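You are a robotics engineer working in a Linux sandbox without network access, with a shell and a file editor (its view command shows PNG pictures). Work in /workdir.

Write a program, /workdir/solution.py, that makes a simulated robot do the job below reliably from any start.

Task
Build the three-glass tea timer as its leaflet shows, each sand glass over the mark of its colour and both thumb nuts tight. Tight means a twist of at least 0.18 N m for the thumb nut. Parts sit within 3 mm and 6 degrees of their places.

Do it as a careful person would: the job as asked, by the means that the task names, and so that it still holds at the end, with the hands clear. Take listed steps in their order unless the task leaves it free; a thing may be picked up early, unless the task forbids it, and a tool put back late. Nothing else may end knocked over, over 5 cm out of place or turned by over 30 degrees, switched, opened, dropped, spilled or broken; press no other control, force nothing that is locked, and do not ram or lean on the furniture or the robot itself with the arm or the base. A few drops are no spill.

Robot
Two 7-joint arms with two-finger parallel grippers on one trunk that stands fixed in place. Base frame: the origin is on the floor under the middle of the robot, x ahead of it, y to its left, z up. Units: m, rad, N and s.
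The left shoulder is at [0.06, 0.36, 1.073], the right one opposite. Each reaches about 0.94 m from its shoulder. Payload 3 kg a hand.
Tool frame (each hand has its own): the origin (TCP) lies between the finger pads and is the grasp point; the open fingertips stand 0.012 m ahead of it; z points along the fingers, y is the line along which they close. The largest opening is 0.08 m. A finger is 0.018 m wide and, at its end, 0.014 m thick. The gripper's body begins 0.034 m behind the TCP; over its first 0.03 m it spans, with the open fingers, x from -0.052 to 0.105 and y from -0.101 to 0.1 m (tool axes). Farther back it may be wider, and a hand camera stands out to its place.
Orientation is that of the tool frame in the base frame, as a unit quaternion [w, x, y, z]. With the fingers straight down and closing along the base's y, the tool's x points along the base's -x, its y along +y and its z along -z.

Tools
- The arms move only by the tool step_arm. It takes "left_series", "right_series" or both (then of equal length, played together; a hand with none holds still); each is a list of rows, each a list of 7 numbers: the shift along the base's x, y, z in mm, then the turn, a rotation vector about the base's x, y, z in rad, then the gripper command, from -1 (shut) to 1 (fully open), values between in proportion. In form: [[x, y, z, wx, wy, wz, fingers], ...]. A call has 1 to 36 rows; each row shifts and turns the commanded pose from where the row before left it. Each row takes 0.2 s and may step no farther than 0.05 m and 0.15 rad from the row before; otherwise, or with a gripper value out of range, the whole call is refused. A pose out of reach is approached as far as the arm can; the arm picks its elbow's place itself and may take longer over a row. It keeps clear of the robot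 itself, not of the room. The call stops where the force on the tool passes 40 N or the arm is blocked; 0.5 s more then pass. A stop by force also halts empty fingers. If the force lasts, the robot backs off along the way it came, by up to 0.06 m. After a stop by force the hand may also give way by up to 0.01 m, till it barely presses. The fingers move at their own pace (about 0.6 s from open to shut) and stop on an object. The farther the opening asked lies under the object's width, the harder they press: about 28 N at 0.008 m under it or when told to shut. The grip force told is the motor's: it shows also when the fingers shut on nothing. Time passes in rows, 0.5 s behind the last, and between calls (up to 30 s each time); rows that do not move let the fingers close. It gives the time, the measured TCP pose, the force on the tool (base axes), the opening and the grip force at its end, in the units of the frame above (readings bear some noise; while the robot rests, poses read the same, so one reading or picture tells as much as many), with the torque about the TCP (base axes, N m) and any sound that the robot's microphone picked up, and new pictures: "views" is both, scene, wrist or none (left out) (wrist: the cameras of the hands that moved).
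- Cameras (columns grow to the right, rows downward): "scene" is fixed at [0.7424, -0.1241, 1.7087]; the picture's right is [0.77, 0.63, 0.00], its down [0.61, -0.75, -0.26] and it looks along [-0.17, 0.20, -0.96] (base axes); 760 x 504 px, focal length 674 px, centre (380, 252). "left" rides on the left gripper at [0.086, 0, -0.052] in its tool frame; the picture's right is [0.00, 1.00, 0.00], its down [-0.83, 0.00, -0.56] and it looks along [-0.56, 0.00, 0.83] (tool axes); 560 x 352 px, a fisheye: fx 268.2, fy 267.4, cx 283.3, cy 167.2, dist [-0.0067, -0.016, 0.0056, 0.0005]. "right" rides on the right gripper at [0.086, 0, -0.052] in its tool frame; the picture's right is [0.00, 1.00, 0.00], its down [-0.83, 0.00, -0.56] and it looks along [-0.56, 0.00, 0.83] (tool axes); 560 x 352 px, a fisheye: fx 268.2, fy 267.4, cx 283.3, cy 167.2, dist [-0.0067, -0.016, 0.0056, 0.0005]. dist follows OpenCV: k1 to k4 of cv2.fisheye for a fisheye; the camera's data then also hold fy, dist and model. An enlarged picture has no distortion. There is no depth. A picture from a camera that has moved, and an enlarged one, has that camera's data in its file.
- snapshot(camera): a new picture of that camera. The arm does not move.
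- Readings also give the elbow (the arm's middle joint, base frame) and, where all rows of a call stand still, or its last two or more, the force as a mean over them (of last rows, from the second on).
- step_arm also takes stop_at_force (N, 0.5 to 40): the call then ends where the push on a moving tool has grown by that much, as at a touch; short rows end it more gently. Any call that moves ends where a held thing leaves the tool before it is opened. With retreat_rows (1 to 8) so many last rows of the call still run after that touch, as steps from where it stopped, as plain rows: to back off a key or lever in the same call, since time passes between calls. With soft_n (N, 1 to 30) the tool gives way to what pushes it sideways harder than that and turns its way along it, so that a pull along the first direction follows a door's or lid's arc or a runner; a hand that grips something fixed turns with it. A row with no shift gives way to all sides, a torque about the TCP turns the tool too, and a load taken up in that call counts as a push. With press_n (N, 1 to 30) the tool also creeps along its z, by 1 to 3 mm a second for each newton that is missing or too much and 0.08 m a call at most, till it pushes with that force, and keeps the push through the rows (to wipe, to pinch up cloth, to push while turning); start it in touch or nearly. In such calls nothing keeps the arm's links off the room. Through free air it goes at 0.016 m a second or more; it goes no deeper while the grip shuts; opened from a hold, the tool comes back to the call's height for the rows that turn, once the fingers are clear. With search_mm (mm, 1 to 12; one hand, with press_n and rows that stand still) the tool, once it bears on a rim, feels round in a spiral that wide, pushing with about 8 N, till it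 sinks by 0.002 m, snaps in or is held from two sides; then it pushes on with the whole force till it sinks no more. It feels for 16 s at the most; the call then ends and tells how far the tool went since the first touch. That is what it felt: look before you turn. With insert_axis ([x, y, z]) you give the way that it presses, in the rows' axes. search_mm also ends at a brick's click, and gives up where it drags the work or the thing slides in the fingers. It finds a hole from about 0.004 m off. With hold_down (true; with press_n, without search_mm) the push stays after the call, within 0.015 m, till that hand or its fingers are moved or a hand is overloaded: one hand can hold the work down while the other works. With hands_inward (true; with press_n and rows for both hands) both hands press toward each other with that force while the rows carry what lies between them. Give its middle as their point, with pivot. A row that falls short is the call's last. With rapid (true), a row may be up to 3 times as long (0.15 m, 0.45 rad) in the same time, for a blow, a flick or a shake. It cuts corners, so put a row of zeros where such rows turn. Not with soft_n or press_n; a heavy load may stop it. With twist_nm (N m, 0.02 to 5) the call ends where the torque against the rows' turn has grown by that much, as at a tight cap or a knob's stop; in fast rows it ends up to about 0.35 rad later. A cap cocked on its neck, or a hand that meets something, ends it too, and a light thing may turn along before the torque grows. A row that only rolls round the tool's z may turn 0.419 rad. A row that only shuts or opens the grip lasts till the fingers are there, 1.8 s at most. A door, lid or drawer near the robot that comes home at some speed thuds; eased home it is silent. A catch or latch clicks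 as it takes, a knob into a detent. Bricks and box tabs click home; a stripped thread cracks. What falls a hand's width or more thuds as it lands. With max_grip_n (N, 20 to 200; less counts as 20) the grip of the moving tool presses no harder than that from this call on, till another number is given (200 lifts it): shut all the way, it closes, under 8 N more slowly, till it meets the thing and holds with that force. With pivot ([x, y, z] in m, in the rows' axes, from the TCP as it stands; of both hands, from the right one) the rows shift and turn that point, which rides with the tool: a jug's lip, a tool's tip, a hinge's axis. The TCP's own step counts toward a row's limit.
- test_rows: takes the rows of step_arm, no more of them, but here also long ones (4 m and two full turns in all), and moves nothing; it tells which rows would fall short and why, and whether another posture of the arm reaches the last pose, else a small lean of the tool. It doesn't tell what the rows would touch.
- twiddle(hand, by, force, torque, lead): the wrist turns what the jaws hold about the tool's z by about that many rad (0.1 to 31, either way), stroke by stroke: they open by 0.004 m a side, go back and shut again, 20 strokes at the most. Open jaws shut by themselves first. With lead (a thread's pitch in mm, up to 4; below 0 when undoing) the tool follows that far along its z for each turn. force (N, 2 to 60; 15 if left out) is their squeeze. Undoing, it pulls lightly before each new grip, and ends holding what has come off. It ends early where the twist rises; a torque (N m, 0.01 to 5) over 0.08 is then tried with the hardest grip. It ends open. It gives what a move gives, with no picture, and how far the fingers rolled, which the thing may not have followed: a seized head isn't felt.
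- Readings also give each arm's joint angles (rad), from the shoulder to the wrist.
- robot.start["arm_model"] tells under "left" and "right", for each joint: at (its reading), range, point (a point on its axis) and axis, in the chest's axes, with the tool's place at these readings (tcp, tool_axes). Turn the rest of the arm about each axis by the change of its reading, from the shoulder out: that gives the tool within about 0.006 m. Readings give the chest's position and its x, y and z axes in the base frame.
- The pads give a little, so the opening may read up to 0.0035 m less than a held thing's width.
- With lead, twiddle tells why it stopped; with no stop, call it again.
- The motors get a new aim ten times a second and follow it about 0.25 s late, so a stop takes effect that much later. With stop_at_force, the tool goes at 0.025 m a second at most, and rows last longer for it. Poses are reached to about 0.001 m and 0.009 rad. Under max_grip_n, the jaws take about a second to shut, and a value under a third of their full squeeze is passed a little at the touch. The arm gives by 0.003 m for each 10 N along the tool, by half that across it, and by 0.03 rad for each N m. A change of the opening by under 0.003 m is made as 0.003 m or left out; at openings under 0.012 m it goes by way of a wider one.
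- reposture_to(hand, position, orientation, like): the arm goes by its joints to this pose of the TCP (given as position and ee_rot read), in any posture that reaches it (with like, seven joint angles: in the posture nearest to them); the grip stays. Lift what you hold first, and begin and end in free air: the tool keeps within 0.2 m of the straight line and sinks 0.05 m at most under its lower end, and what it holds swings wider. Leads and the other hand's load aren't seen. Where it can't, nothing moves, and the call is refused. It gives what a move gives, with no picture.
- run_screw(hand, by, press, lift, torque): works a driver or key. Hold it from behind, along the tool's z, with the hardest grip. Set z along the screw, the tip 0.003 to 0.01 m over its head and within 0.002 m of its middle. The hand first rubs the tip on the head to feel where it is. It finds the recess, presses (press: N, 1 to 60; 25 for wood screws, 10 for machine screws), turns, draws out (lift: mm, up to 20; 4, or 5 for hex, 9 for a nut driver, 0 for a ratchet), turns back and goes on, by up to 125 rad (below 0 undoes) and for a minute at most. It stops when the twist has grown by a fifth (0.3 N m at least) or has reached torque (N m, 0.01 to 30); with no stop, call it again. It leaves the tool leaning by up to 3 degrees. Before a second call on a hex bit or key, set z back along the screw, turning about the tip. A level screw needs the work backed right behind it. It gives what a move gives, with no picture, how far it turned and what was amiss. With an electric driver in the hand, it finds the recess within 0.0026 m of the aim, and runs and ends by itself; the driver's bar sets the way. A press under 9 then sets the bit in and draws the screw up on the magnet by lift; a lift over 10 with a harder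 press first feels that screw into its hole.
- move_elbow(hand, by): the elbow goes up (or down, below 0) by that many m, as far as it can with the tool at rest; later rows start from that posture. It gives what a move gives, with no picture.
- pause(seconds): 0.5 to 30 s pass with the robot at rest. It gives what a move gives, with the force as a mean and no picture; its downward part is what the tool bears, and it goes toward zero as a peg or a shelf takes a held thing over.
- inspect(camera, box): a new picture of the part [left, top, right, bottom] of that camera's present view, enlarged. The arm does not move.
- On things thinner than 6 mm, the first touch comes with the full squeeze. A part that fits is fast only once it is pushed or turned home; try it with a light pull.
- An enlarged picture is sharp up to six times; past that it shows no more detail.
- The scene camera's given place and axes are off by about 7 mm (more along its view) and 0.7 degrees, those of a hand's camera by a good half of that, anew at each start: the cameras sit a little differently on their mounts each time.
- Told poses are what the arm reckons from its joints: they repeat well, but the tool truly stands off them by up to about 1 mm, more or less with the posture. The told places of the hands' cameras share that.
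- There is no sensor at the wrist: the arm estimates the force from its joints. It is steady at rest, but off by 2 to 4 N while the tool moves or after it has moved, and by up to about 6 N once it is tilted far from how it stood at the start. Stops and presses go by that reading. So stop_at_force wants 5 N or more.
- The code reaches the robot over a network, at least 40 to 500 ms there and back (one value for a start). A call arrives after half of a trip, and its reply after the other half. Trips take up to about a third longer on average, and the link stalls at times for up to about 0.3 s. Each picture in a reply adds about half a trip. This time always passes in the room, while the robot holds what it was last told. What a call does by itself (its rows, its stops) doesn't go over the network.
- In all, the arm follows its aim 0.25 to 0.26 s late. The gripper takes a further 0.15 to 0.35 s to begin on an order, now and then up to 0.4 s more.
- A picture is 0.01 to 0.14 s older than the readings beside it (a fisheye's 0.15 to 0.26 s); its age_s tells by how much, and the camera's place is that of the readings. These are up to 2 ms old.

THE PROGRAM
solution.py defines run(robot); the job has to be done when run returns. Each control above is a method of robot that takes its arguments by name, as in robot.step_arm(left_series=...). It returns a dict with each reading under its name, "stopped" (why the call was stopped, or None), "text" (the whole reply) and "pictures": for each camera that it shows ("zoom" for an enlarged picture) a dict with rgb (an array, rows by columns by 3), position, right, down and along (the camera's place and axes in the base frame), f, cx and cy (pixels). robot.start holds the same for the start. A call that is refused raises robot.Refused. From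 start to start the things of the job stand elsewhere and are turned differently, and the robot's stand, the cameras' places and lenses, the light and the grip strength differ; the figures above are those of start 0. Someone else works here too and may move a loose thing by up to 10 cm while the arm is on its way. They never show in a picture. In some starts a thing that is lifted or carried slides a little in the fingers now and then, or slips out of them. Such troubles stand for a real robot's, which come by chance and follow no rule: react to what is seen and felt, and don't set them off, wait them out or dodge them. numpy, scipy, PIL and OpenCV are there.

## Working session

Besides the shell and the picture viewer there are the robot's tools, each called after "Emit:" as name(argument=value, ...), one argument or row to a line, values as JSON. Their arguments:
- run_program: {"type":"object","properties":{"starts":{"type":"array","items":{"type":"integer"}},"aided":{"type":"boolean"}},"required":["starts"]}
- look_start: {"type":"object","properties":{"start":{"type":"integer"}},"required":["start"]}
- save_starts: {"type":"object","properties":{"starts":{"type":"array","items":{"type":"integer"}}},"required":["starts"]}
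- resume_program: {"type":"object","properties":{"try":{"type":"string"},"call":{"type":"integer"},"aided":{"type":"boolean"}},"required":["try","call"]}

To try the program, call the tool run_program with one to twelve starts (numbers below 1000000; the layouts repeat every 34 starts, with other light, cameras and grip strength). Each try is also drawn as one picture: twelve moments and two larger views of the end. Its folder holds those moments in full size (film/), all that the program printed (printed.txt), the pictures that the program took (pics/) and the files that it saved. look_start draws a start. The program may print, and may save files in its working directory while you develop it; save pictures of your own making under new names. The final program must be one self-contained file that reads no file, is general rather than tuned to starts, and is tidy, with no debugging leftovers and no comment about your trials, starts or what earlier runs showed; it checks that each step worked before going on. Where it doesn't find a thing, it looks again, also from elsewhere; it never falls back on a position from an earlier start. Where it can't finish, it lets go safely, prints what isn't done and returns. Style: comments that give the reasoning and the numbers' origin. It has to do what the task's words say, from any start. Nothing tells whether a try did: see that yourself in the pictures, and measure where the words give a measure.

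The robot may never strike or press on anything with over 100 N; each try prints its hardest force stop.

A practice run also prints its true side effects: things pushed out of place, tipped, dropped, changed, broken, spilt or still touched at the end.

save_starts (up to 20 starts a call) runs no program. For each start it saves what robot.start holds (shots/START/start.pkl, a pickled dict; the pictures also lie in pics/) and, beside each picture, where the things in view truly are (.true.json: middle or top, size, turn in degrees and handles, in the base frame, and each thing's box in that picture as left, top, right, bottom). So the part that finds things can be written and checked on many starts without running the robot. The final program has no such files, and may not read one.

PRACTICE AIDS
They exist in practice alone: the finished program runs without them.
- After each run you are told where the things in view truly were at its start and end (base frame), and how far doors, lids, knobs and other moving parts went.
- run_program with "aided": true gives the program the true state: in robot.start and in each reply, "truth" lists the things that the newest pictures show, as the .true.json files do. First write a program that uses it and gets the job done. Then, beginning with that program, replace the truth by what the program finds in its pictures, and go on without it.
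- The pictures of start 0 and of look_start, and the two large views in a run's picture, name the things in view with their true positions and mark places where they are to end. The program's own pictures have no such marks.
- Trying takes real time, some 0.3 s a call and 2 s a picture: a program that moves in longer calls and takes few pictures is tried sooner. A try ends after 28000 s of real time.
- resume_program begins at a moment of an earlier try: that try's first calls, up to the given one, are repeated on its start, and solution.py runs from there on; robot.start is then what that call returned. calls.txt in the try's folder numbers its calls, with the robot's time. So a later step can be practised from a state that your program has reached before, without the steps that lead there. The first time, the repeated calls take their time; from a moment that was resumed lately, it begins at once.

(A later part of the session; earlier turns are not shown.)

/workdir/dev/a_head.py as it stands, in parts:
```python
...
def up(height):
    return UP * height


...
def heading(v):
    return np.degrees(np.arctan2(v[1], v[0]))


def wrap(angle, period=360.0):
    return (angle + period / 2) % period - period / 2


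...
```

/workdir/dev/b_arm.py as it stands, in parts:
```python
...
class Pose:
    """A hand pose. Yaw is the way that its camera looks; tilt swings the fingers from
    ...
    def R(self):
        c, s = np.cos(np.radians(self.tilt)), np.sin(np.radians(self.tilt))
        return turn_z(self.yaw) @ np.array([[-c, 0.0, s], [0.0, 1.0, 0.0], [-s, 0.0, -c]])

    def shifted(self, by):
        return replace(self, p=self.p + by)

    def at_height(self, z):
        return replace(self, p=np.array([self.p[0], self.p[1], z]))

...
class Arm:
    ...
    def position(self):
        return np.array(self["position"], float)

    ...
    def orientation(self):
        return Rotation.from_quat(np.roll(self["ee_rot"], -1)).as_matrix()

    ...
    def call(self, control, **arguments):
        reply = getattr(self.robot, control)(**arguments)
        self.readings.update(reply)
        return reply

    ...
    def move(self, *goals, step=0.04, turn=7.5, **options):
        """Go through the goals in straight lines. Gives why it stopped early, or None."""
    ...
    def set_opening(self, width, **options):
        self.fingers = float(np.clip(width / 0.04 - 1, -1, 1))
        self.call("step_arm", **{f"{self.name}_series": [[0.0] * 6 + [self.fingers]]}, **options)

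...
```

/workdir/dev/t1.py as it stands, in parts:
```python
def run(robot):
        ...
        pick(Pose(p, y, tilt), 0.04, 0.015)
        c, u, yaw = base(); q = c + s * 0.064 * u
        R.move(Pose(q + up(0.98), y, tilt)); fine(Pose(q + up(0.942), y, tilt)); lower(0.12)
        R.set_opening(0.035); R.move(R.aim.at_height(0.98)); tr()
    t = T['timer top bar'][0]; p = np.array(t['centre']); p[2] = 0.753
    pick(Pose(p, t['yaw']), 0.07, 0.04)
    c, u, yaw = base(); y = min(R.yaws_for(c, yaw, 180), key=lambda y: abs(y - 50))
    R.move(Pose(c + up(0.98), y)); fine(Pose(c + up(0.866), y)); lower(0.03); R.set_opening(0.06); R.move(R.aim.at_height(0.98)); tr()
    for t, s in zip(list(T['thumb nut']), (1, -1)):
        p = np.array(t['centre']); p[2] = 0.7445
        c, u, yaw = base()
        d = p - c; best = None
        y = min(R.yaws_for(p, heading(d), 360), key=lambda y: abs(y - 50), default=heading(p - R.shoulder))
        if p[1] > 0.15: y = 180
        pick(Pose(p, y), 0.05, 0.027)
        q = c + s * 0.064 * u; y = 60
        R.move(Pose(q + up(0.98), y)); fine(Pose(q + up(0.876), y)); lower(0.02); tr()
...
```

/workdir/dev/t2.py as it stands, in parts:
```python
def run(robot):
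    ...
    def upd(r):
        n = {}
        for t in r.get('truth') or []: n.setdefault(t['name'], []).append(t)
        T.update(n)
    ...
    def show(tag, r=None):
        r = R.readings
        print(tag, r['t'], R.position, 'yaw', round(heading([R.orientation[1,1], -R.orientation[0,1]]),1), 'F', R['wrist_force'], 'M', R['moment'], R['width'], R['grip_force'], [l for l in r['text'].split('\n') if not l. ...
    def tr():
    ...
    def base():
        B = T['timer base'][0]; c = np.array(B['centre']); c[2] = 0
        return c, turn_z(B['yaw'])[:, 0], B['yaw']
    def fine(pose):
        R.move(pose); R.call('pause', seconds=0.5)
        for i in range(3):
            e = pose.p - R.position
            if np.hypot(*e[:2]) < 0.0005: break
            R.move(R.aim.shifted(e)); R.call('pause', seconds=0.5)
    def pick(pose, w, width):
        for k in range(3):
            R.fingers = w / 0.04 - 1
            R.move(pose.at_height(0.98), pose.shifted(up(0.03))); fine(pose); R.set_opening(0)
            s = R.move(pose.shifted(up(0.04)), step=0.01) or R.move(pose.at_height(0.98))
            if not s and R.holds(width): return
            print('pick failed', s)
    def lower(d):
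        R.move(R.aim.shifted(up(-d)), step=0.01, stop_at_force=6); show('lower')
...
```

Emit:
run_program(
  starts=[2,36,70],
  aided=true,
)

```text
start 2: the program ran to its end; ended at 202 s after 174 calls; force stops 0; side effects: none; picture: runs/013_start2/film.png
truly, at the start (base frame, m): timer base middle [0.62, -0.054, 0.793], turned -44.0 degrees; green sand glass middle [0.448, -0.073, 0.787], turned 7.0 degrees; yellow sand glass middle [0.317, -0.089, 0.787], turned 7.0 degrees; red sand glass middle [0.382, -0.081, 0.787], turned 7.0 degrees; timer pillar middle [0.719, 0.079, 0.787], turned 1.0 degrees; timer pillar middle [0.789, 0.08, 0.787], turned 1.0 degrees; timer top bar middle [0.44, 0.055, 0.751], turned -22.0 degrees; thumb nut middle [0.497, 0.137, 0.738], turned 99.0 degrees; thumb nut middle [0.585, 0.059, 0.738], turned 39.0 degrees; leaflet middle [0.622, 0.351, 0.863], turned -2.0 degrees; sand glass rack middle [0.382, -0.081, 0.738], turned 7.0 degrees; peg board middle [0.754, 0.08, 0.747], turned 1.0 degrees; ribbed rest middle [0.44, 0.055, 0.738], turned -22.0 degrees
truly, at the end (base frame, m): timer base middle [0.616, -0.069, 0.793], turned -34.0 degrees; green sand glass middle [0.448, -0.073, 0.787], turned 7.0 degrees; yellow sand glass middle [0.317, -0.089, 0.787], turned 7.0 degrees; red sand glass middle [0.382, -0.081, 0.787], turned 7.0 degrees; timer pillar middle [0.669, -0.105, 0.793], turned 12.0 degrees; timer pillar middle [0.563, -0.034, 0.793], turned 11.0 degrees; timer top bar middle [0.615, -0.069, 0.843], turned 146.0 degrees; thumb nut middle [0.669, -0.105, 0.857], turned 62.0 degrees; thumb nut middle [0.585, 0.059, 0.738], turned 39.0 degrees; peg board middle [0.754,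 0.08, 0.747], turned 1.0 degrees; small tea syrup bottle middle [0.92, 0.052, 0.79], turned 0.0 degrees; ribbed rest middle [0.44, 0.055, 0.738], turned -22.0 degrees; sand glass rack middle [0.382, -0.081, 0.738], turned 7.0 degrees; small hibiscus syrup bottle middle [1.0, -0.038, 0.79], turned 0.0 degrees; leaflet middle [0.622, 0.351, 0.863], turned -2.0 degrees; small mint syrup bottle middle [1.0, 0.092, 0.79], turned 0.0 degrees
-0.0984  0.8602] 178.2 F [-1.7, -0.6, 9.7] M [0.24, 0.18, -0.16] 0.0255 nut [0.666, -0.099, 0.857] 37.0 0 base [0.633, -0.044] -58.0 0 rel 95   0.298
undo 194.1 [ 0.667  -0.0984  0.8602] -176.9 F [-1.3, 1.6, 8.9] M [0.02, 0.03, -0.06] 0.0255 nut [0.667, -0.099, 0.857] 42.0 0 base [0.628, -0.047] -53.0 0 rel 95   0.316
undo 195.1 [ 0.6667 -0.0981  0.8602] -171.9 F [-2.1, 1.0, 7.9] M [0.03, 0.11, -0.19] 0.0255 nut [0.666, -0.098, 0.857] 47.0 0 base [0.624, -0.051] -48.0 0 rel 95   0.333
undo 196.2 [ 0.6667 -0.0982  0.8602] -167.0 F [-1.3, 0.9, 10.0] M [0.34, -0.16, -0.27] 0.0255 nut [0.666, -0.099, 0.857] 52.0 0 base [0.62, -0.055] -43.0 0 rel 95   0.351
undo 197.3 [ 0.6673 -0.0986  0.8602] -161.7 F [-1.4, 0.8, 7.4] M [0.02, 0.06, -0.21] 0.0255 nut [0.667, -0.099, 0.857] 58.0 0 base [0.617, -0.06] -38.0 0 rel 96   0.368
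undo 198.4 [ 0.6665 -0.0982  0.8603] -157.0 F [-0.2, 0.2, 8.3] M [0.56, 0.0, -0.07] 0.0255 nut [0.666, -0.099, 0.857] 62.0 0 base [0.613, -0.063] -33.0 0 rel 95   0.386

start 36: the program ran to its end; ended at 200 s after 164 calls; force stops 0; side effects: none; picture: runs/013_start36/film.png
truly, at the start (base frame, m): timer base middle [0.62, -0.054, 0.793], turned -44.0 degrees; green sand glass middle [0.448, -0.073, 0.787], turned 7.0 degrees; yellow sand glass middle [0.317, -0.089, 0.787], turned 7.0 degrees; red sand glass middle [0.382, -0.081, 0.787], turned 7.0 degrees; timer pillar middle [0.719, 0.079, 0.787], turned 1.0 degrees; timer pillar middle [0.789, 0.08, 0.787], turned 1.0 degrees; timer top bar middle [0.44, 0.055, 0.751], turned -22.0 degrees; thumb nut middle [0.497, 0.137, 0.738], turned 99.0 degrees; thumb nut middle [0.585, 0.059, 0.738], turned 39.0 degrees; leaflet middle [0.622, 0.351, 0.863], turned -2.0 degrees; ribbed rest middle [0.44, 0.055, 0.738], turned -22.0 degrees; sand glass rack middle [0.382, -0.081, 0.738], turned 7.0 degrees; peg board middle [0.754, 0.08, 0.747], turned 1.0 degrees
truly, at the end (base frame, m): timer base middle [0.621, -0.055, 0.793], turned -44.0 degrees; green sand glass middle [0.448, -0.073, 0.787], turned 7.0 degrees; yellow sand glass middle [0.317, -0.089, 0.787], turned 7.0 degrees; red sand glass middle [0.382, -0.081, 0.787], turned 7.0 degrees; timer pillar middle [0.667, -0.1, 0.793], turned 0.0 degrees; timer pillar middle [0.575, -0.011, 0.793], turned 1.0 degrees; timer top bar middle [0.621, -0.056, 0.843], turned 136.0 degrees; thumb nut middle [0.574, 0.14, 0.738], turned 101.0 degrees; thumb nut middle [0.585, 0.059, 0.738], turned 39.0 degrees; peg board middle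 [0.754, 0.08, 0.747], turned 1.0 degrees; small tea syrup bottle middle [0.92, 0.052, 0.79], turned 0.0 degrees; ribbed rest middle [0.44, 0.055, 0.738], turned -22.0 degrees; sand glass rack middle [0.382, -0.081, 0.738], turned 7.0 degrees; small hibiscus syrup bottle middle [1.0, -0.038, 0.79], turned 0.0 degrees; leaflet middle [0.622, 0.351, 0.863], turned -2.0 degrees; small mint syrup bottle middle [1.0, 0.092, 0.79], turned 0.0 degrees
-0.0988  0.8673] -152.0 F [-2.3, -1.5, 3.5] M [0.03, -0.23, 0.06] 0.0045 nut [0.574, 0.14, 0.738] 101.0 0 base [0.621, -0.054] -44.0 0 rel 145   0.447
undo 188.9 [ 0.6664 -0.099   0.8673] -147.0 F [1.3, -1.8, 3.9] M [0.16, -0.1, 0.0] 0.0045 nut [0.574, 0.14, 0.738] 101.0 0 base [0.62, -0.054] -44.0 0 rel 145   0.464
undo 190.2 [ 0.6665 -0.099   0.8672] -141.9 F [0.1, -0.5, 3.1] M [0.05, -0.26, -0.06] 0.0042 nut [0.574, 0.14, 0.738] 101.0 0 base [0.62, -0.054] -44.0 0 rel 145   0.482
undo 191.4 [ 0.6665 -0.099   0.8672] -136.7 F [0.8, -0.3, 3.3] M [-0.01, -0.2, -0.1] 0.0042 nut [0.574, 0.14, 0.738] 101.0 0 base [0.62, -0.054] -44.0 0 rel 145   0.497
undo 192.7 [ 0.6665 -0.099   0.8671] -131.7 F [-2.0, -0.5, 5.1] M [-0.08, -0.22, -0.03] 0.0042 nut [0.574, 0.14, 0.738] 101.0 0 base [0.62, -0.054] -44.0 0 rel 145   0.513
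undo 194.0 [ 0.6667 -0.0991  0.8671] -126.9 F [-1.2, -2.7, 4.0] M [0.17, -0.3, -0.08] 0.0042 nut [0.574, 0.14, 0.738] 101.0 0 base [0.62, -0.054] -44.0 0 rel 145   0.529

start 70: the program ran to its end; ended at 253 s after 182 calls; force stops 0; side effects: none; picture: runs/013_start70/film.png
truly, at the start (base frame, m): timer base middle [0.62, -0.054, 0.793], turned -44.0 degrees; green sand glass middle [0.448, -0.073, 0.787], turned 7.0 degrees; yellow sand glass middle [0.317, -0.089, 0.787], turned 7.0 degrees; red sand glass middle [0.382, -0.081, 0.787], turned 7.0 degrees; timer pillar middle [0.719, 0.079, 0.787], turned 1.0 degrees; timer pillar middle [0.789, 0.081, 0.787], turned 1.0 degrees; timer top bar middle [0.44, 0.055, 0.751], turned -22.0 degrees; thumb nut middle [0.497, 0.137, 0.738], turned 99.0 degrees; thumb nut middle [0.585, 0.059, 0.738], turned 39.0 degrees; leaflet middle [0.622, 0.351, 0.863], turned -2.0 degrees; sand glass rack middle [0.382, -0.081, 0.738], turned 7.0 degrees; ribbed rest middle [0.44, 0.055, 0.738], turned -22.0 degrees; peg board middle [0.754, 0.08, 0.747], turned 1.0 degrees
truly, at the end (base frame, m): timer base middle [0.617, -0.064, 0.793], turned -35.0 degrees; green sand glass middle [0.448, -0.073, 0.787], turned 7.0 degrees; yellow sand glass middle [0.317, -0.089, 0.787], turned 7.0 degrees; red sand glass middle [0.382, -0.081, 0.787], turned 7.0 degrees; timer pillar middle [0.669, -0.101, 0.793], turned 9.0 degrees; timer pillar middle [0.565, -0.027, 0.793], turned 10.0 degrees; timer top bar middle [0.617, -0.065, 0.843], turned 145.0 degrees; thumb nut middle [0.669, -0.101, 0.857], turned 81.0 degrees; thumb nut middle [0.585, 0.059, 0.738], turned 39.0 degrees; peg board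 middle [0.754, 0.08, 0.747], turned 2.0 degrees; small tea syrup bottle middle [0.92, 0.052, 0.79], turned 0.0 degrees; ribbed rest middle [0.44, 0.055, 0.738], turned -22.0 degrees; sand glass rack middle [0.382, -0.081, 0.738], turned 7.0 degrees; small hibiscus syrup bottle middle [1.0, -0.038, 0.79], turned 0.0 degrees; leaflet middle [0.622, 0.351, 0.863], turned -2.0 degrees; small mint syrup bottle middle [1.0, 0.092, 0.79], turned 0.0 degrees
0.8593] -161.9 F [-1.4, 1.3, 8.7] M [-0.07, 0.04, 0.03] 0.0259 nut [0.668, -0.098, 0.857] 57.0 0 base [0.626, -0.049] -50.0 0 rel 107   0.368
undo 241.7 [ 0.6675 -0.0988  0.8593] -156.7 F [-1.0, 0.8, 7.6] M [0.14, -0.02, -0.06] 0.0259 nut [0.668, -0.098, 0.857] 62.0 0 base [0.626, -0.049] -50.0 0 rel 112   0.386
undo 243.4 [ 0.6675 -0.0988  0.8593] -151.9 F [-1.7, 0.1, 8.8] M [0.24, -0.21, 0.09] 0.0259 nut [0.668, -0.098, 0.857] 67.0 0 base [0.626, -0.049] -50.0 0 rel 117   0.403
undo 244.9 [ 0.6669 -0.0983  0.8594] -147.1 F [-0.8, 2.2, 6.9] M [0.01, -0.01, -0.13] 0.0259 nut [0.667, -0.098, 0.857] 71.0 0 base [0.623, -0.052] -46.0 0 rel 117   0.421
undo 246.5 [ 0.6667 -0.0987  0.8593] -141.9 F [-1.1, 0.2, 7.6] M [0.16, -0.05, 0.04] 0.0259 nut [0.667, -0.098, 0.857] 76.0 0 base [0.618, -0.056] -41.0 0 rel 117   0.438
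undo 248.1 [ 0.6664 -0.0988  0.8593] -136.8 F [-2.1, 0.8, 8.0] M [0.05, 0.05, -0.09] 0.0259 nut [0.667, -0.098, 0.857] 82.0 0 base [0.615, -0.061] -35.0 0 rel 117   0.456
```

```bash
cd /workdir; for s in 2 70; do echo == $s; grep -v '^$' runs/013_start$s/printed.txt | tail -n +7 | grep -v '^left\|^right\|^chest' | cut -c1-200; done; grep -v '^$' runs/013_start36/printed.txt | head -14 | cut -c1-220
```

```text
== 2
     [([0.62, -0.054, 0.793], -44.0, 0), ([0.621, -0.054, 0.843], 136.0, 0), ([0.497, 0.137, 0.738], 99.0, 0), ([0.585, 0.059, 0.738], 39.0, 0)]
press 15
lower 103.5 [ 0.666  -0.0981  0.8684] yaw -166.6 F [-0.4, -0.3, -0.2] M [0.12, -0.13, 0.02] 0.0257 39.2 ["right joints allow a turn about the tool's z of: [5.585, -1.222]", "stopped in row 3 (right ha
down 103.5 [ 0.666  -0.0981  0.8684] -166.6 F [-0.4, -0.3, -0.2] M [0.12, -0.13, 0.02] 0.0257 nut [0.667, -0.098, 0.862] -128.0 0 base [0.62, -0.054] -44.0 0 rel -84 stopped in row 3 (right hand): the
stroke 108.7 [ 0.667  -0.1008  0.8677] -77.0 F [0.6, -3.9, 1.6] M [0.22, 0.01, 0.06] 0.0257 nut [0.667, -0.1, 0.861] -38.0 0 base [0.623, -0.053] -47.0 0 rel 9   -0.501
regrip 114.9 [ 0.6664 -0.0997  0.8668] -166.4 F [-0.2, -0.9, -0.7] M [0.24, -0.1, -0.17] 0.026 nut [0.667, -0.1, 0.861] -38.0 0 base [0.623, -0.053] -47.0 0 rel 9   0.365
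stroke 119.2 [ 0.6666 -0.0999  0.8661] -77.1 F [0.0, -2.9, 2.5] M [0.27, 0.12, -0.12] 0.026 nut [0.666, -0.099, 0.86] 52.0 0 base [0.624, -0.052] -48.0 0 rel 100   -0.511
regrip 125.7 [ 0.6664 -0.0993  0.8655] -166.6 F [0.3, -0.8, 1.3] M [0.27, -0.07, -0.02] 0.0257 nut [0.666, -0.1, 0.86] 52.0 0 base [0.624, -0.052] -48.0 0 rel 100   0.354
stroke 130.0 [ 0.6665 -0.1002  0.8647] -76.8 F [-1.9, -1.2, 2.1] M [0.13, 0.06, -0.07] 0.0257 nut [0.667, -0.1, 0.86] 142.0 0 base [0.625, -0.052] -49.0 0 rel -169   -0.494
regrip 136.6 [ 0.6666 -0.0997  0.8642] -166.6 F [-0.3, -1.9, -1.6] M [0.23, 0.04, 0.07] 0.026 nut [0.667, -0.1, 0.86] 142.0 0 base [0.625, -0.051] -49.0 0 rel -169   0.346
stroke 140.9 [ 0.6664 -0.0998  0.8633] -77.1 F [-2.5, -2.9, 3.1] M [0.25, -0.17, -0.17] 0.026 nut [0.667, -0.1, 0.859] -129.0 0 base [0.626, -0.051] -50.0 0 rel -79   -0.51
regrip 147.3 [ 0.6667 -0.0995  0.8631] -166.7 F [-0.2, -2.7, -0.7] M [0.32, 0.1, -0.12] 0.0257 nut [0.667, -0.1, 0.859] -129.0 0 base [0.625, -0.051] -50.0 0 rel -79   0.356
stroke 151.6 [ 0.6664 -0.0992  0.8626] -76.8 F [-1.4, -3.0, 3.8] M [0.31, 0.01, -0.09] 0.0257 nut [0.667, -0.1, 0.858] -39.0 0 base [0.625, -0.051] -50.0 0 rel 11   -0.499
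regrip 158.2 [ 0.667  -0.0995  0.8612] -166.8 F [-0.4, -0.8, 0.0] M [0.14, -0.07, -0.04] 0.026 nut [0.667, -0.1, 0.858] -39.0 0 base [0.626, -0.051] -50.0 0 rel 11   0.344
stroke 162.5 [ 0.6667 -0.1001  0.8606] -77.0 F [0.3, -0.3, 3.3] M [-0.04, 0.02, -0.08] 0.026 nut [0.667, -0.101, 0.857] 51.0 0 base [0.626, -0.051] -51.0 0 rel 102   -0.51
regrip 168.9 [ 0.6667 -0.0992  0.8607] -166.4 F [-0.9, -0.5, 0.8] M [0.35, -0.14, -0.07] 0.0257 nut [0.666, -0.1, 0.857] 53.0 0 base [0.625, -0.051] -49.0 0 rel 102   0.34
pressed 170.5 [ 0.667  -0.0991  0.8607] -166.3 F [-4.1, -2.0, 9.8] M [0.32, -0.14, -0.1] 0.0257 nut [0.667, -0.1, 0.857] 53.0 0 base [0.625, -0.051] -49.0 0 rel 102   0.34
turn 172.0 [ 0.667  -0.0993  0.8606] -176.4 F [-4.3, -2.7, 9.8] M [0.12, -0.15, 0.06] 0.0257 nut [0.667, -0.1, 0.857] 43.0 0 base [0.625, -0.051] -49.0 0 rel 92   0.309
turn 173.5 [ 0.6669 -0.0994  0.8605] 173.3 F [-1.8, 0.5, 8.1] M [0.03, -0.06, -0.16] 0.0257 nut [0.667, -0.1, 0.857] 33.0 0 base [0.625, -0.051] -49.0 0 rel 82   0.279
turn 175.0 [ 0.6672 -0.0995  0.8605] 163.2 F [-4.3, -3.5, 8.6] M [0.18, -0.36, 0.14] 0.0257 nut [0.667, -0.1, 0.857] 23.0 0 base [0.625, -0.051] -49.0 0 rel 72   0.25
turn 176.5 [ 0.6671 -0.0997  0.8605] 153.7 F [-1.5, 0.2, 7.9] M [0.1, 0.03, -0.02] 0.0257 nut [0.667, -0.1, 0.857] 13.0 0 base [0.627, -0.049] -52.0 0 rel 65   0.222
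turn 178.0 [ 0.6671 -0.0996  0.8605] 143.5 F [-3.4, -2.4, 10.1] M [0.29, 0.14, 0.04] 0.0257 nut [0.667, -0.1, 0.857] 3.0 0 base [0.634, -0.045] -59.0 0 rel 62   0.19
turn 179.5 [ 0.6671 -0.0994  0.8605] 133.7 F [-2.7, -3.0, 7.5] M [0.21, 0.27, 0.18] 0.0257 nut [0.667, -0.1, 0.857] -7.0 0 base [0.64, -0.041] -65.0 0 rel 58   0.162
turn 181.0 [ 0.6671 -0.0998  0.8605] 123.5 F [-1.9, -2.7, 9.4] M [0.12, 0.14, 0.04] 0.0257 nut [0.667, -0.1, 0.857] -17.0 0 base [0.648, -0.039] -73.0 0 rel 56   0.131
t: 181.0
undo 182.1 [ 0.6673 -0.0996  0.8605] 128.2 F [-1.9, -2.3, 8.5] M [0.21, 0.07, -0.03] 0.0257 nut [0.667, -0.1, 0.857] -13.0 0 base [0.648, -0.039] -72.0 0 rel 59   0.147
undo 183.2 [ 0.6673 -0.0996  0.8605] 133.2 F [-1.9, -2.9, 8.7] M [0.24, -0.05, -0.12] 0.0257 nut [0.667, -0.1, 0.857] -7.0 0 base [0.648, -0.039] -72.0 0 rel 65   0.164
undo 184.2 [ 0.6672 -0.0996  0.8605] 138.2 F [0.9, -1.4, 8.2] M [0.13, 0.14, -0.26] 0.0257 nut [0.667, -0.1, 0.857] -2.0 0 base [0.648, -0.039] -72.0 0 rel 70   0.182
undo 185.3 [ 0.6673 -0.0995  0.8605] 143.3 F [-2.3, -2.6, 8.8] M [0.21, 0.17, -0.05] 0.0257 nut [0.667, -0.1, 0.857] 3.0 0 base [0.648, -0.039] -72.0 0 rel 75   0.199
undo 186.4 [ 0.6673 -0.0996  0.8605] 148.3 F [0.1, -0.5, 7.9] M [0.03, -0.06, -0.1] 0.0257 nut [0.667, -0.1, 0.857] 8.0 0 base [0.648, -0.039] -72.0 0 rel 80   0.218
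undo 187.5 [ 0.6673 -0.0996  0.8605] 153.1 F [-0.3, 0.2, 8.8] M [0.14, -0.05, -0.1] 0.0257 nut [0.667, -0.1, 0.857] 12.0 0 base [0.648, -0.039] -72.0 0 rel 84   0.208
undo 188.6 [ 0.6673 -0.0996  0.8605] 158.1 F [-0.6, 0.6, 8.1] M [0.09, -0.13, 0.04] 0.0257 nut [0.667, -0.1, 0.857] 18.0 0 base [0.648, -0.039] -72.0 0 rel 90   0.225
undo 189.7 [ 0.6673 -0.0996  0.8605] 163.3 F [-0.1, -0.6, 8.5] M [-0.06, -0.15, -0.11] 0.0257 nut [0.667, -0.1, 0.857] 23.0 0 base [0.648, -0.039] -72.0 0 rel 95   0.246
undo 190.8 [ 0.6675 -0.0987  0.8605] 167.9 F [-0.7, -0.3, 8.7] M [0.41, -0.26, -0.26] 0.0255 nut [0.667, -0.099, 0.857] 27.0 0 base [0.643, -0.04] -68.0 0 rel 95   0.262
undo 191.9 [ 0.6672 -0.0981  0.8602] 173.1 F [-0.9, 1.4, 7.8] M [0.23, -0.07, -0.01] 0.0255 nut [0.667, -0.098, 0.857] 32.0 0 base [0.638, -0.041] -63.0 0 rel 95   0.281
undo 193.0 [ 0.6667 -0.0984  0.8602] 178.2 F [-1.7, -0.6, 9.7] M [0.24, 0.18, -0.16] 0.0255 nut [0.666, -0.099, 0.857] 37.0 0 base [0.633, -0.044] -58.0 0 rel 95   0.298
undo 194.1 [ 0.667  -0.0984  0.8602] -176.9 F [-1.3, 1.6, 8.9] M [0.02, 0.03, -0.06] 0.0255 nut [0.667, -0.099, 0.857] 42.0 0 base [0.628, -0.047] -53.0 0 rel 95   0.316
undo 195.1 [ 0.6667 -0.0981  0.8602] -171.9 F [-2.1, 1.0, 7.9] M [0.03, 0.11, -0.19] 0.0255 nut [0.666, -0.098, 0.857] 47.0 0 base [0.624, -0.051] -48.0 0 rel 95   0.333
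undo 196.2 [ 0.6667 -0.0982  0.8602] -167.0 F [-1.3, 0.9, 10.0] M [0.34, -0.16, -0.27] 0.0255 nut [0.666, -0.099, 0.857] 52.0 0 base [0.62, -0.055] -43.0 0 rel 95   0.351
undo 197.3 [ 0.6673 -0.0986  0.8602] -161.7 F [-1.4, 0.8, 7.4] M [0.02, 0.06, -0.21] 0.0255 nut [0.667, -0.099, 0.857] 58.0 0 base [0.617, -0.06] -38.0 0 rel 96   0.368
undo 198.4 [ 0.6665 -0.0982  0.8603] -157.0 F [-0.2, 0.2, 8.3] M [0.56, 0.0, -0.07] 0.0255 nut [0.666, -0.099, 0.857] 62.0 0 base [0.613, -0.063] -33.0 0 rel 95   0.386
== 70
     [([0.62, -0.054, 0.793], -44.0, 0), ([0.62, -0.053, 0.843], 136.0, 0), ([0.497, 0.137, 0.738], 99.0, 0), ([0.585, 0.059, 0.738], 39.0, 0)]
press 15
lower 133.4 [ 0.6659 -0.0985  0.8683] yaw -166.6 F [-0.2, -0.5, -1.3] M [0.07, -0.02, 0.17] 0.0259 24.1 ["right joints allow a turn about the tool's z of: [5.585, -1.222]", "stopped in row 3 (right ha
down 133.4 [ 0.6659 -0.0985  0.8683] -166.6 F [-0.2, -0.5, -1.3] M [0.07, -0.02, 0.17] 0.0259 nut [0.667, -0.098, 0.862] -128.0 0 base [0.621, -0.053] -44.0 0 rel -84 stopped in row 3 (right hand): th
stroke 139.4 [ 0.6666 -0.1018  0.8676] -77.1 F [-0.7, -3.2, 4.9] M [0.1, -0.16, 0.09] 0.0259 nut [0.667, -0.1, 0.861] -38.0 0 base [0.622, -0.054] -46.0 0 rel 8   -0.506
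regrip 147.6 [ 0.6665 -0.1003  0.867 ] -166.7 F [0.5, 0.1, 1.3] M [0.19, -0.01, 0.08] 0.0264 nut [0.667, -0.1, 0.861] -38.0 0 base [0.623, -0.054] -46.0 0 rel 8   0.351
stroke 152.6 [ 0.6672 -0.1014  0.8663] -77.4 F [-1.3, -3.2, 4.8] M [0.07, -0.15, 0.1] 0.0264 nut [0.667, -0.1, 0.86] 52.0 0 base [0.623, -0.054] -46.0 0 rel 98   -0.508
regrip 160.3 [ 0.6667 -0.0998  0.8652] -166.9 F [-1.0, -1.1, 0.6] M [0.16, -0.17, 0.14] 0.0259 nut [0.667, -0.099, 0.86] 52.0 0 base [0.623, -0.053] -46.0 0 rel 98   0.347
stroke 165.3 [ 0.6668 -0.1008  0.8645] -77.2 F [0.7, -2.2, 2.5] M [0.15, -0.06, 0.07] 0.0259 nut [0.667, -0.1, 0.86] 142.0 0 base [0.623, -0.053] -47.0 0 rel -171   -0.508
regrip 172.9 [ 0.6661 -0.1003  0.864 ] -166.7 F [-0.8, -1.4, 0.3] M [0.27, -0.04, 0.14] 0.0264 nut [0.667, -0.1, 0.86] 142.0 0 base [0.623, -0.053] -47.0 0 rel -171   0.36
stroke 177.8 [ 0.667  -0.1011  0.8632] -77.3 F [-1.7, -3.5, 4.3] M [0.06, -0.15, 0.11] 0.0264 nut [0.667, -0.1, 0.859] -128.0 0 base [0.624, -0.053] -47.0 0 rel -81   -0.503
regrip 185.4 [ 0.6667 -0.1     0.8627] -166.7 F [-0.2, -1.5, -1.2] M [0.35, -0.05, 0.17] 0.0259 nut [0.667, -0.1, 0.859] -128.0 0 base [0.624, -0.053] -47.0 0 rel -81   0.347
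stroke 190.5 [ 0.6671 -0.1007  0.8619] -77.4 F [-2.4, -2.7, 2.7] M [0.14, -0.1, 0.13] 0.0259 nut [0.667, -0.1, 0.858] -39.0 0 base [0.624, -0.053] -48.0 0 rel 9   -0.517
regrip 198.0 [ 0.6663 -0.1002  0.861 ] -166.6 F [-0.3, -0.7, 0.6] M [0.14, -0.07, 0.26] 0.0264 nut [0.668, -0.099, 0.858] -38.0 0 base [0.624, -0.052] -47.0 0 rel 9   0.358
stroke 203.0 [ 0.6669 -0.101   0.8604] -77.1 F [-2.1, -3.2, 3.7] M [0.11, -0.18, 0.13] 0.0264 nut [0.667, -0.1, 0.857] 51.0 0 base [0.626, -0.051] -50.0 0 rel 101   -0.511
regrip 210.3 [ 0.6669 -0.1005  0.8594] -166.7 F [-1.0, -0.9, 0.0] M [0.27, -0.13, -0.05] 0.0259 nut [0.667, -0.1, 0.857] 52.0 0 base [0.626, -0.051] -49.0 0 rel 101   0.354
pressed 212.4 [ 0.6671 -0.1003  0.8596] -166.7 F [-3.8, -2.5, 7.7] M [0.24, -0.13, -0.04] 0.0259 nut [0.668, -0.1, 0.857] 52.0 0 base [0.626, -0.051] -49.0 0 rel 101   0.354
turn 214.4 [ 0.6668 -0.0993  0.8595] -176.6 F [-2.9, -0.1, 9.6] M [0.27, 0.01, 0.23] 0.0259 nut [0.667, -0.099, 0.857] 42.0 0 base [0.63, -0.047] -54.0 0 rel 96   0.325
turn 216.4 [ 0.6666 -0.0995  0.8594] 173.7 F [-4.0, -1.7, 9.0] M [0.26, -0.24, 0.14] 0.0259 nut [0.667, -0.099, 0.857] 32.0 0 base [0.634, -0.044] -59.0 0 rel 91   0.295
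turn 218.5 [ 0.6665 -0.0993  0.8595] 163.4 F [-4.6, -2.4, 7.2] M [0.27, -0.11, 0.17] 0.0259 nut [0.667, -0.099, 0.857] 22.0 0 base [0.644, -0.039] -69.0 0 rel 91   0.265
turn 220.5 [ 0.6668 -0.0995  0.8594] 153.5 F [-3.5, -2.1, 9.1] M [0.28, -0.19, 0.14] 0.0259 nut [0.667, -0.099, 0.857] 12.0 0 base [0.651, -0.037] -76.0 0 rel 88   0.236
turn 222.6 [ 0.6665 -0.0995  0.8594] 143.7 F [-3.6, -3.3, 6.7] M [0.35, -0.11, 0.18] 0.0259 nut [0.667, -0.099, 0.857] 2.0 0 base [0.661, -0.035] -85.0 0 rel 87   0.206
t: 222.6
undo 224.1 [ 0.667  -0.0997  0.8594] 148.3 F [0.3, -0.7, 8.1] M [0.19, 0.03, 0.07] 0.0259 nut [0.667, -0.099, 0.857] 7.0 0 base [0.66, -0.036] -84.0 0 rel 91   0.222
undo 225.7 [ 0.6667 -0.0989  0.8594] 152.9 F [-0.8, 0.5, 6.5] M [0.11, 0.02, -0.04] 0.0259 nut [0.667, -0.098, 0.857] 11.0 0 base [0.655, -0.035] -79.0 0 rel 90   0.237
undo 227.3 [ 0.6666 -0.0988  0.8594] 157.9 F [-1.3, 0.5, 7.6] M [0.09, -0.03, 0.09] 0.0259 nut [0.667, -0.098, 0.857] 16.0 0 base [0.65, -0.037] -74.0 0 rel 90   0.255
undo 228.9 [ 0.6666 -0.099   0.8594] 163.0 F [0.8, 0.6, 8.5] M [0.11, 0.03, -0.05] 0.0259 nut [0.667, -0.098, 0.857] 21.0 0 base [0.644, -0.039] -69.0 0 rel 90   0.246
undo 230.5 [ 0.6668 -0.099   0.8594] 168.4 F [-1.0, 1.4, 7.1] M [-0.02, -0.09, -0.09] 0.0259 nut [0.667, -0.099, 0.857] 27.0 0 base [0.644, -0.039] -69.0 0 rel 96   0.265
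undo 232.1 [ 0.6669 -0.0989  0.8595] 172.9 F [-0.7, 1.6, 7.6] M [-0.08, 0.03, -0.03] 0.0259 nut [0.667, -0.098, 0.857] 31.0 0 base [0.642, -0.04] -67.0 0 rel 98   0.281
undo 233.7 [ 0.6673 -0.0993  0.8597] 178.1 F [1.0, 2.5, 7.1] M [-0.11, 0.22, -0.01] 0.0259 nut [0.668, -0.099, 0.857] 37.0 0 base [0.637, -0.042] -62.0 0 rel 99   0.298
undo 235.2 [ 0.667  -0.0986  0.8593] -176.8 F [-0.4, 1.5, 6.5] M [0.41, -0.13, 0.12] 0.0259 nut [0.667, -0.098, 0.857] 42.0 0 base [0.633, -0.044] -57.0 0 rel 99   0.318
undo 236.8 [ 0.6677 -0.099   0.8593] -171.9 F [0.5, -0.4, 7.7] M [0.23, 0.03, 0.06] 0.0259 nut [0.668, -0.098, 0.857] 47.0 0 base [0.63, -0.047] -54.0 0 rel 101   0.335
undo 238.5 [ 0.6675 -0.0988  0.8593] -166.9 F [-0.4, 0.7, 5.9] M [0.27, -0.14, -0.08] 0.0259 nut [0.668, -0.098, 0.857] 52.0 0 base [0.627, -0.049] -50.0 0 rel 102   0.353
undo 240.1 [ 0.6675 -0.0988  0.8593] -161.9 F [-1.4, 1.3, 8.7] M [-0.07, 0.04, 0.03] 0.0259 nut [0.668, -0.098, 0.857] 57.0 0 base [0.626, -0.049] -50.0 0 rel 107   0.368
undo 241.7 [ 0.6675 -0.0988  0.8593] -156.7 F [-1.0, 0.8, 7.6] M [0.14, -0.02, -0.06] 0.0259 nut [0.668, -0.098, 0.857] 62.0 0 base [0.626, -0.049] -50.0 0 rel 112   0.386
undo 243.4 [ 0.6675 -0.0988  0.8593] -151.9 F [-1.7, 0.1, 8.8] M [0.24, -0.21, 0.09] 0.0259 nut [0.668, -0.098, 0.857] 67.0 0 base [0.626, -0.049] -50.0 0 rel 117   0.403
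undo 244.9 [ 0.6669 -0.0983  0.8594] -147.1 F [-0.8, 2.2, 6.9] M [0.01, -0.01, -0.13] 0.0259 nut [0.667, -0.098, 0.857] 71.0 0 base [0.623, -0.052] -46.0 0 rel 117   0.421
undo 246.5 [ 0.6667 -0.0987  0.8593] -141.9 F [-1.1, 0.2, 7.6] M [0.16, -0.05, 0.04] 0.0259 nut [0.667, -0.098, 0.857] 76.0 0 base [0.618, -0.056] -41.0 0 rel 117   0.438
undo 248.1 [ 0.6664 -0.0988  0.8593] -136.8 F [-2.1, 0.8, 8.0] M [0.05, 0.05, -0.09] 0.0259 nut [0.667, -0.098, 0.857] 82.0 0 base [0.615, -0.061] -35.0 0 rel 117   0.456
C
lower 24.8 [ 0.6664 -0.0985  0.8294] yaw 33.6 F [-0.7, -2.0, -0.2] M [0.1, 0.02, 0.14] 0.0141 43.6 ["right joints allow a turn about the tool's z of: [2.793, -4.014]", "stopped in row 12 (right hand): the force on the to
     [([0.62, -0.054, 0.793], -44.0, 0), ([0.44, 0.055, 0.751], -22.0, 0), ([0.497, 0.137, 0.738], 99.0, 0), ([0.585, 0.059, 0.738], 39.0, 0)]
lower 58.9 [ 0.5742 -0.0099  0.8299] yaw 31.2 F [0.8, -2.7, -0.8] M [0.28, 0.22, 0.23] 0.0144 42.6 ["right joints allow a turn about the tool's z of: [3.142, -4.887]", "stopped in row 12 (right hand): the force on the to
     [([0.62, -0.054, 0.793], -44.0, 0), ([0.44, 0.055, 0.751], -22.0, 0), ([0.497, 0.137, 0.738], 99.0, 0), ([0.585, 0.059, 0.738], 39.0, 0)]
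lower 92.8 [ 0.6202 -0.0541  0.8502] yaw 136.1 F [0.4, -1.0, 0.8] M [0.11, 0.01, 0.09] 0.0394 42.3 ["right joints allow a turn about the tool's z of: [4.538, -2.269]", "stopped in row 4 (right hand): the force on the too
     [([0.619, -0.053, 0.793], -44.0, 0), ([0.618, -0.053, 0.843], 136.0, 0), ([0.497, 0.137, 0.738], 99.0, 0), ([0.585, 0.059, 0.738], 39.0, 0)]
pick failed None
pick failed None
pick failed None
press 10
lower 152.3 [ 0.6653 -0.0978  0.8693] yaw -166.7 F [-0.5, -1.0, 0.6] M [0.11, 0.0, 0.16] 0.0 33.6 ["right joints allow a turn about the tool's z of: [5.585, -1.222]", "stopped in row 2 (right hand): the force on the tool
down 152.3 [ 0.6653 -0.0978  0.8693] -166.7 F [-0.5, -1.0, 0.6] M [0.11, 0.0, 0.16] 0.0 nut [0.574, 0.14, 0.738] 101.0 0 base [0.619, -0.053] -44.0 0 rel 145 stopped in row 2 (right hand): the force on the tool changed  
stroke 157.6 [ 0.6659 -0.0987  0.8693] -77.7 F [-2.2, -1.5, 4.2] M [0.1, -0.14, 0.06] 0.0 nut [0.574, 0.14, 0.738] 101.0 0 base [0.619, -0.053] -44.0 0 rel 145   -0.44
```

```bash
cd /workdir; python3 - <<'E'
s=open('dev/t1.py').read()
i=s.index("    for t, s in zip(list(T['thumb nut'])")
s=s[:i].replace("print(tag, r['t'], R.position, 'yaw'","print(tag, r['t'], R.position, 'yaw'")+'''    R.move(Pose(np.array([0.5, 0.137, 0.98]), 60)); upd(robot.snapshot(camera='right'))
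    t = max(T['thumb nut'], key=lambda t: t['centre'][1])
    p = np.array(t['centre']); p[2] = 0.7445
    c, u, yaw = base()
    pick(Pose(p, 60), 0.05, 0.027); upd(robot.snapshot(camera='right'))
    c, u, yaw = base()
    q = c + 0.064 * u; own = heading(q - R.shoulder); y = own + 170
    def st(tag):
        upd(robot.snapshot(camera='right')); r = R.readings
        n = max(T['thumb nut'], key=lambda t: t['centre'][2]); B = T['timer base'][0]
        print(tag, r['t'], R.position, round(heading([R.orientation[1,1], -R.orientation[0,1]]),1), 'F', R['wrist_force'], 'M', R['moment'], R['width'], R['grip_force'], 'nut', n['centre'][2], n['yaw'], 'base', B['yaw'], B['tilt'], 'rel', round(wrap(n['yaw'] - B['yaw'])), (r['stopped'] or '')[:60], r.get('sound', ''), flush=True)
        return n, B
    R.move(Pose(q + up(0.98), y)); fine(Pose(q + up(0.876), y)); lower(0.02); st('down')
    R.move(Pose(np.array([q[0], q[1], R.position[2]]), y))
    def regrip(z):
        R.set_opening(0.036)
        R.move(Pose(q + up(z + 0.001), y), turn=20); R.move(Pose(q + up(z), y)); R.call('pause', seconds=0.5)
        R.set_opening(0); return st('regrip')
    for k in range(6):
        a = R.aim
        R.move(a.shifted(up(-0.001)))
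        R.move(Pose(a.p + up(-0.00175), a.yaw - 270), turn=20); n, B = st('stroke')
        R.move(R.aim.shifted(up(0.001)))
        regrip(0.869 - 0.00075 * (k + 1))
    for j in range(4): R.call('pause', seconds=0.5); st('pause')
    rel = None; still = 0
    for k in range(4):
        R.move(R.aim.shifted(up(-0.004)), step=0.001); st('pressed')
        for j in range(26):
            R.move(Pose(R.aim.p + up(-0.001 / 36), R.aim.yaw - 10), turn=5); n, B = st('turn')
            r = wrap(n['yaw'] - B['yaw'])
            still += rel is not None and abs(wrap(r - rel)) < 5; rel = r
            if still >= 2: break
        if still >= 2: break
        R.move(R.aim.shifted(up(0.004))); regrip(0.864)
    R.move(R.aim.shifted(up(0.004))); regrip(0.864)
    for depth in (0.004, 0.004, 0.004):
        R.move(R.aim.shifted(up(-depth)), step=0.001); st('pressed')
        for j in range(10):
            R.move(Pose(R.aim.p, R.aim.yaw - 4), turn=2); st('tight')
    for j in range(10):
        R.move(Pose(R.aim.p, R.aim.yaw + 4), turn=2); st('undo')
    R.move(R.aim.shifted(up(0.012)));R.set_opening(0.05); R.move(R.aim.at_height(0.98))
    for i in range(40): print('.' * 60)
'''
open('dev/t2.py','w').write(s)
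E
cat dev/a_head.py dev/b_arm.py dev/t2.py > solution.py
```

```text
(no output)
```

Emit:
run_program(
  starts=[2,70],
  aided=true,
)

```text
start 2: the program ran to its end; ended at 324 s after 368 calls; force stops 0; side effects: none; picture: runs/014_start2/film.png
truly, at the start (base frame, m): timer base middle [0.62, -0.054, 0.793], turned -44.0 degrees; green sand glass middle [0.448, -0.073, 0.787], turned 7.0 degrees; yellow sand glass middle [0.317, -0.089, 0.787], turned 7.0 degrees; red sand glass middle [0.382, -0.081, 0.787], turned 7.0 degrees; timer pillar middle [0.719, 0.079, 0.787], turned 1.0 degrees; timer pillar middle [0.789, 0.08, 0.787], turned 1.0 degrees; timer top bar middle [0.44, 0.055, 0.751], turned -22.0 degrees; thumb nut middle [0.497, 0.137, 0.738], turned 99.0 degrees; thumb nut middle [0.585, 0.059, 0.738], turned 39.0 degrees; leaflet middle [0.622, 0.351, 0.863], turned -2.0 degrees; sand glass rack middle [0.382, -0.081, 0.738], turned 7.0 degrees; peg board middle [0.754, 0.08, 0.747], turned 1.0 degrees; ribbed rest middle [0.44, 0.055, 0.738], turned -22.0 degrees
truly, at the end (base frame, m): timer base middle [0.694, -0.042, 0.793], turned -116.0 degrees; green sand glass middle [0.448, -0.073, 0.787], turned 7.0 degrees; yellow sand glass middle [0.317, -0.089, 0.787], turned 7.0 degrees; red sand glass middle [0.382, -0.081, 0.787], turned 7.0 degrees; timer pillar middle [0.666, -0.099, 0.793], turned -72.0 degrees; timer pillar middle [0.722, 0.015, 0.793], turned -70.0 degrees; timer top bar middle [0.694, -0.042, 0.843], turned 64.0 degrees; thumb nut middle [0.666, -0.1, 0.856], turned 125.0 degrees; thumb nut middle [0.585, 0.059, 0.738], turned 39.0 degrees; peg board middle [0.754, 0.079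, 0.747], turned 1.0 degrees; small tea syrup bottle middle [0.92, 0.052, 0.79], turned 0.0 degrees; ribbed rest middle [0.44, 0.055, 0.738], turned -22.0 degrees; sand glass rack middle [0.382, -0.081, 0.738], turned 7.0 degrees; small hibiscus syrup bottle middle [1.0, -0.038, 0.79], turned 0.0 degrees; leaflet middle [0.622, 0.351, 0.863], turned -2.0 degrees; small mint syrup bottle middle [1.0, 0.092, 0.79], turned 0.0 degrees
 -0.09] 0.026 39.1 nut 0.856 125.0 base -116.0 0 rel -119  
............................................................
............................................................
............................................................
............................................................
............................................................
............................................................
............................................................
............................................................
............................................................
............................................................
............................................................
............................................................
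............................................................
............................................................
............................................................
............................................................
............................................................
............................................................
............................................................
............................................................
............................................................
............................................................
............................................................
............................................................
............................................................
............................................................
............................................................
............................................................
............................................................
............................................................
............................................................
............................................................
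............................................................
............................................................
............................................................
............................................................
............................................................
............................................................
............................................................
............................................................

start 70: the program ran to its end; ended at 428 s after 380 calls; force stops 0; side effects: none; picture: runs/014_start70/film.png
truly, at the start (base frame, m): timer base middle [0.62, -0.054, 0.793], turned -44.0 degrees; green sand glass middle [0.448, -0.073, 0.787], turned 7.0 degrees; yellow sand glass middle [0.317, -0.089, 0.787], turned 7.0 degrees; red sand glass middle [0.382, -0.081, 0.787], turned 7.0 degrees; timer pillar middle [0.719, 0.079, 0.787], turned 1.0 degrees; timer pillar middle [0.789, 0.081, 0.787], turned 1.0 degrees; timer top bar middle [0.44, 0.055, 0.751], turned -22.0 degrees; thumb nut middle [0.497, 0.137, 0.738], turned 99.0 degrees; thumb nut middle [0.585, 0.059, 0.738], turned 39.0 degrees; leaflet middle [0.622, 0.351, 0.863], turned -2.0 degrees; sand glass rack middle [0.382, -0.081, 0.738], turned 7.0 degrees; ribbed rest middle [0.44, 0.055, 0.738], turned -22.0 degrees; peg board middle [0.754, 0.08, 0.747], turned 1.0 degrees
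truly, at the end (base frame, m): timer base middle [0.698, -0.043, 0.793], turned -119.0 degrees; green sand glass middle [0.448, -0.073, 0.787], turned 7.0 degrees; yellow sand glass middle [0.317, -0.089, 0.787], turned 7.0 degrees; red sand glass middle [0.382, -0.081, 0.787], turned 7.0 degrees; timer pillar middle [0.667, -0.099, 0.793], turned -78.0 degrees; timer pillar middle [0.729, 0.013, 0.793], turned -75.0 degrees; timer top bar middle [0.698, -0.043, 0.843], turned 61.0 degrees; thumb nut middle [0.667, -0.099, 0.856], turned 147.0 degrees; thumb nut middle [0.585, 0.059, 0.738], turned 39.0 degrees; peg board middle [0.753, 0.08, 0.747], turned 1.0 degrees; small tea syrup bottle middle [0.92, 0.052, 0.79], turned 0.0 degrees; ribbed rest middle [0.44, 0.055, 0.738], turned -22.0 degrees; sand glass rack middle [0.382, -0.081, 0.738], turned 7.0 degrees; small hibiscus syrup bottle middle [1.0, -0.038, 0.79], turned 0.0 degrees; leaflet middle [0.622, 0.351, 0.863], turned -2.0 degrees; small mint syrup bottle middle [1.0, 0.092, 0.79], turned 0.0 degrees
 -0.07] 0.0258 23.9 nut 0.856 147.0 base -119.0 0 rel -94  
............................................................
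............................................................
............................................................
............................................................
............................................................
............................................................
............................................................
............................................................
............................................................
............................................................
............................................................
............................................................
............................................................
............................................................
............................................................
............................................................
............................................................
............................................................
............................................................
............................................................
............................................................
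............................................................
............................................................
............................................................
............................................................
............................................................
............................................................
............................................................
............................................................
............................................................
............................................................
............................................................
............................................................
............................................................
............................................................
............................................................
............................................................
............................................................
............................................................
............................................................
```

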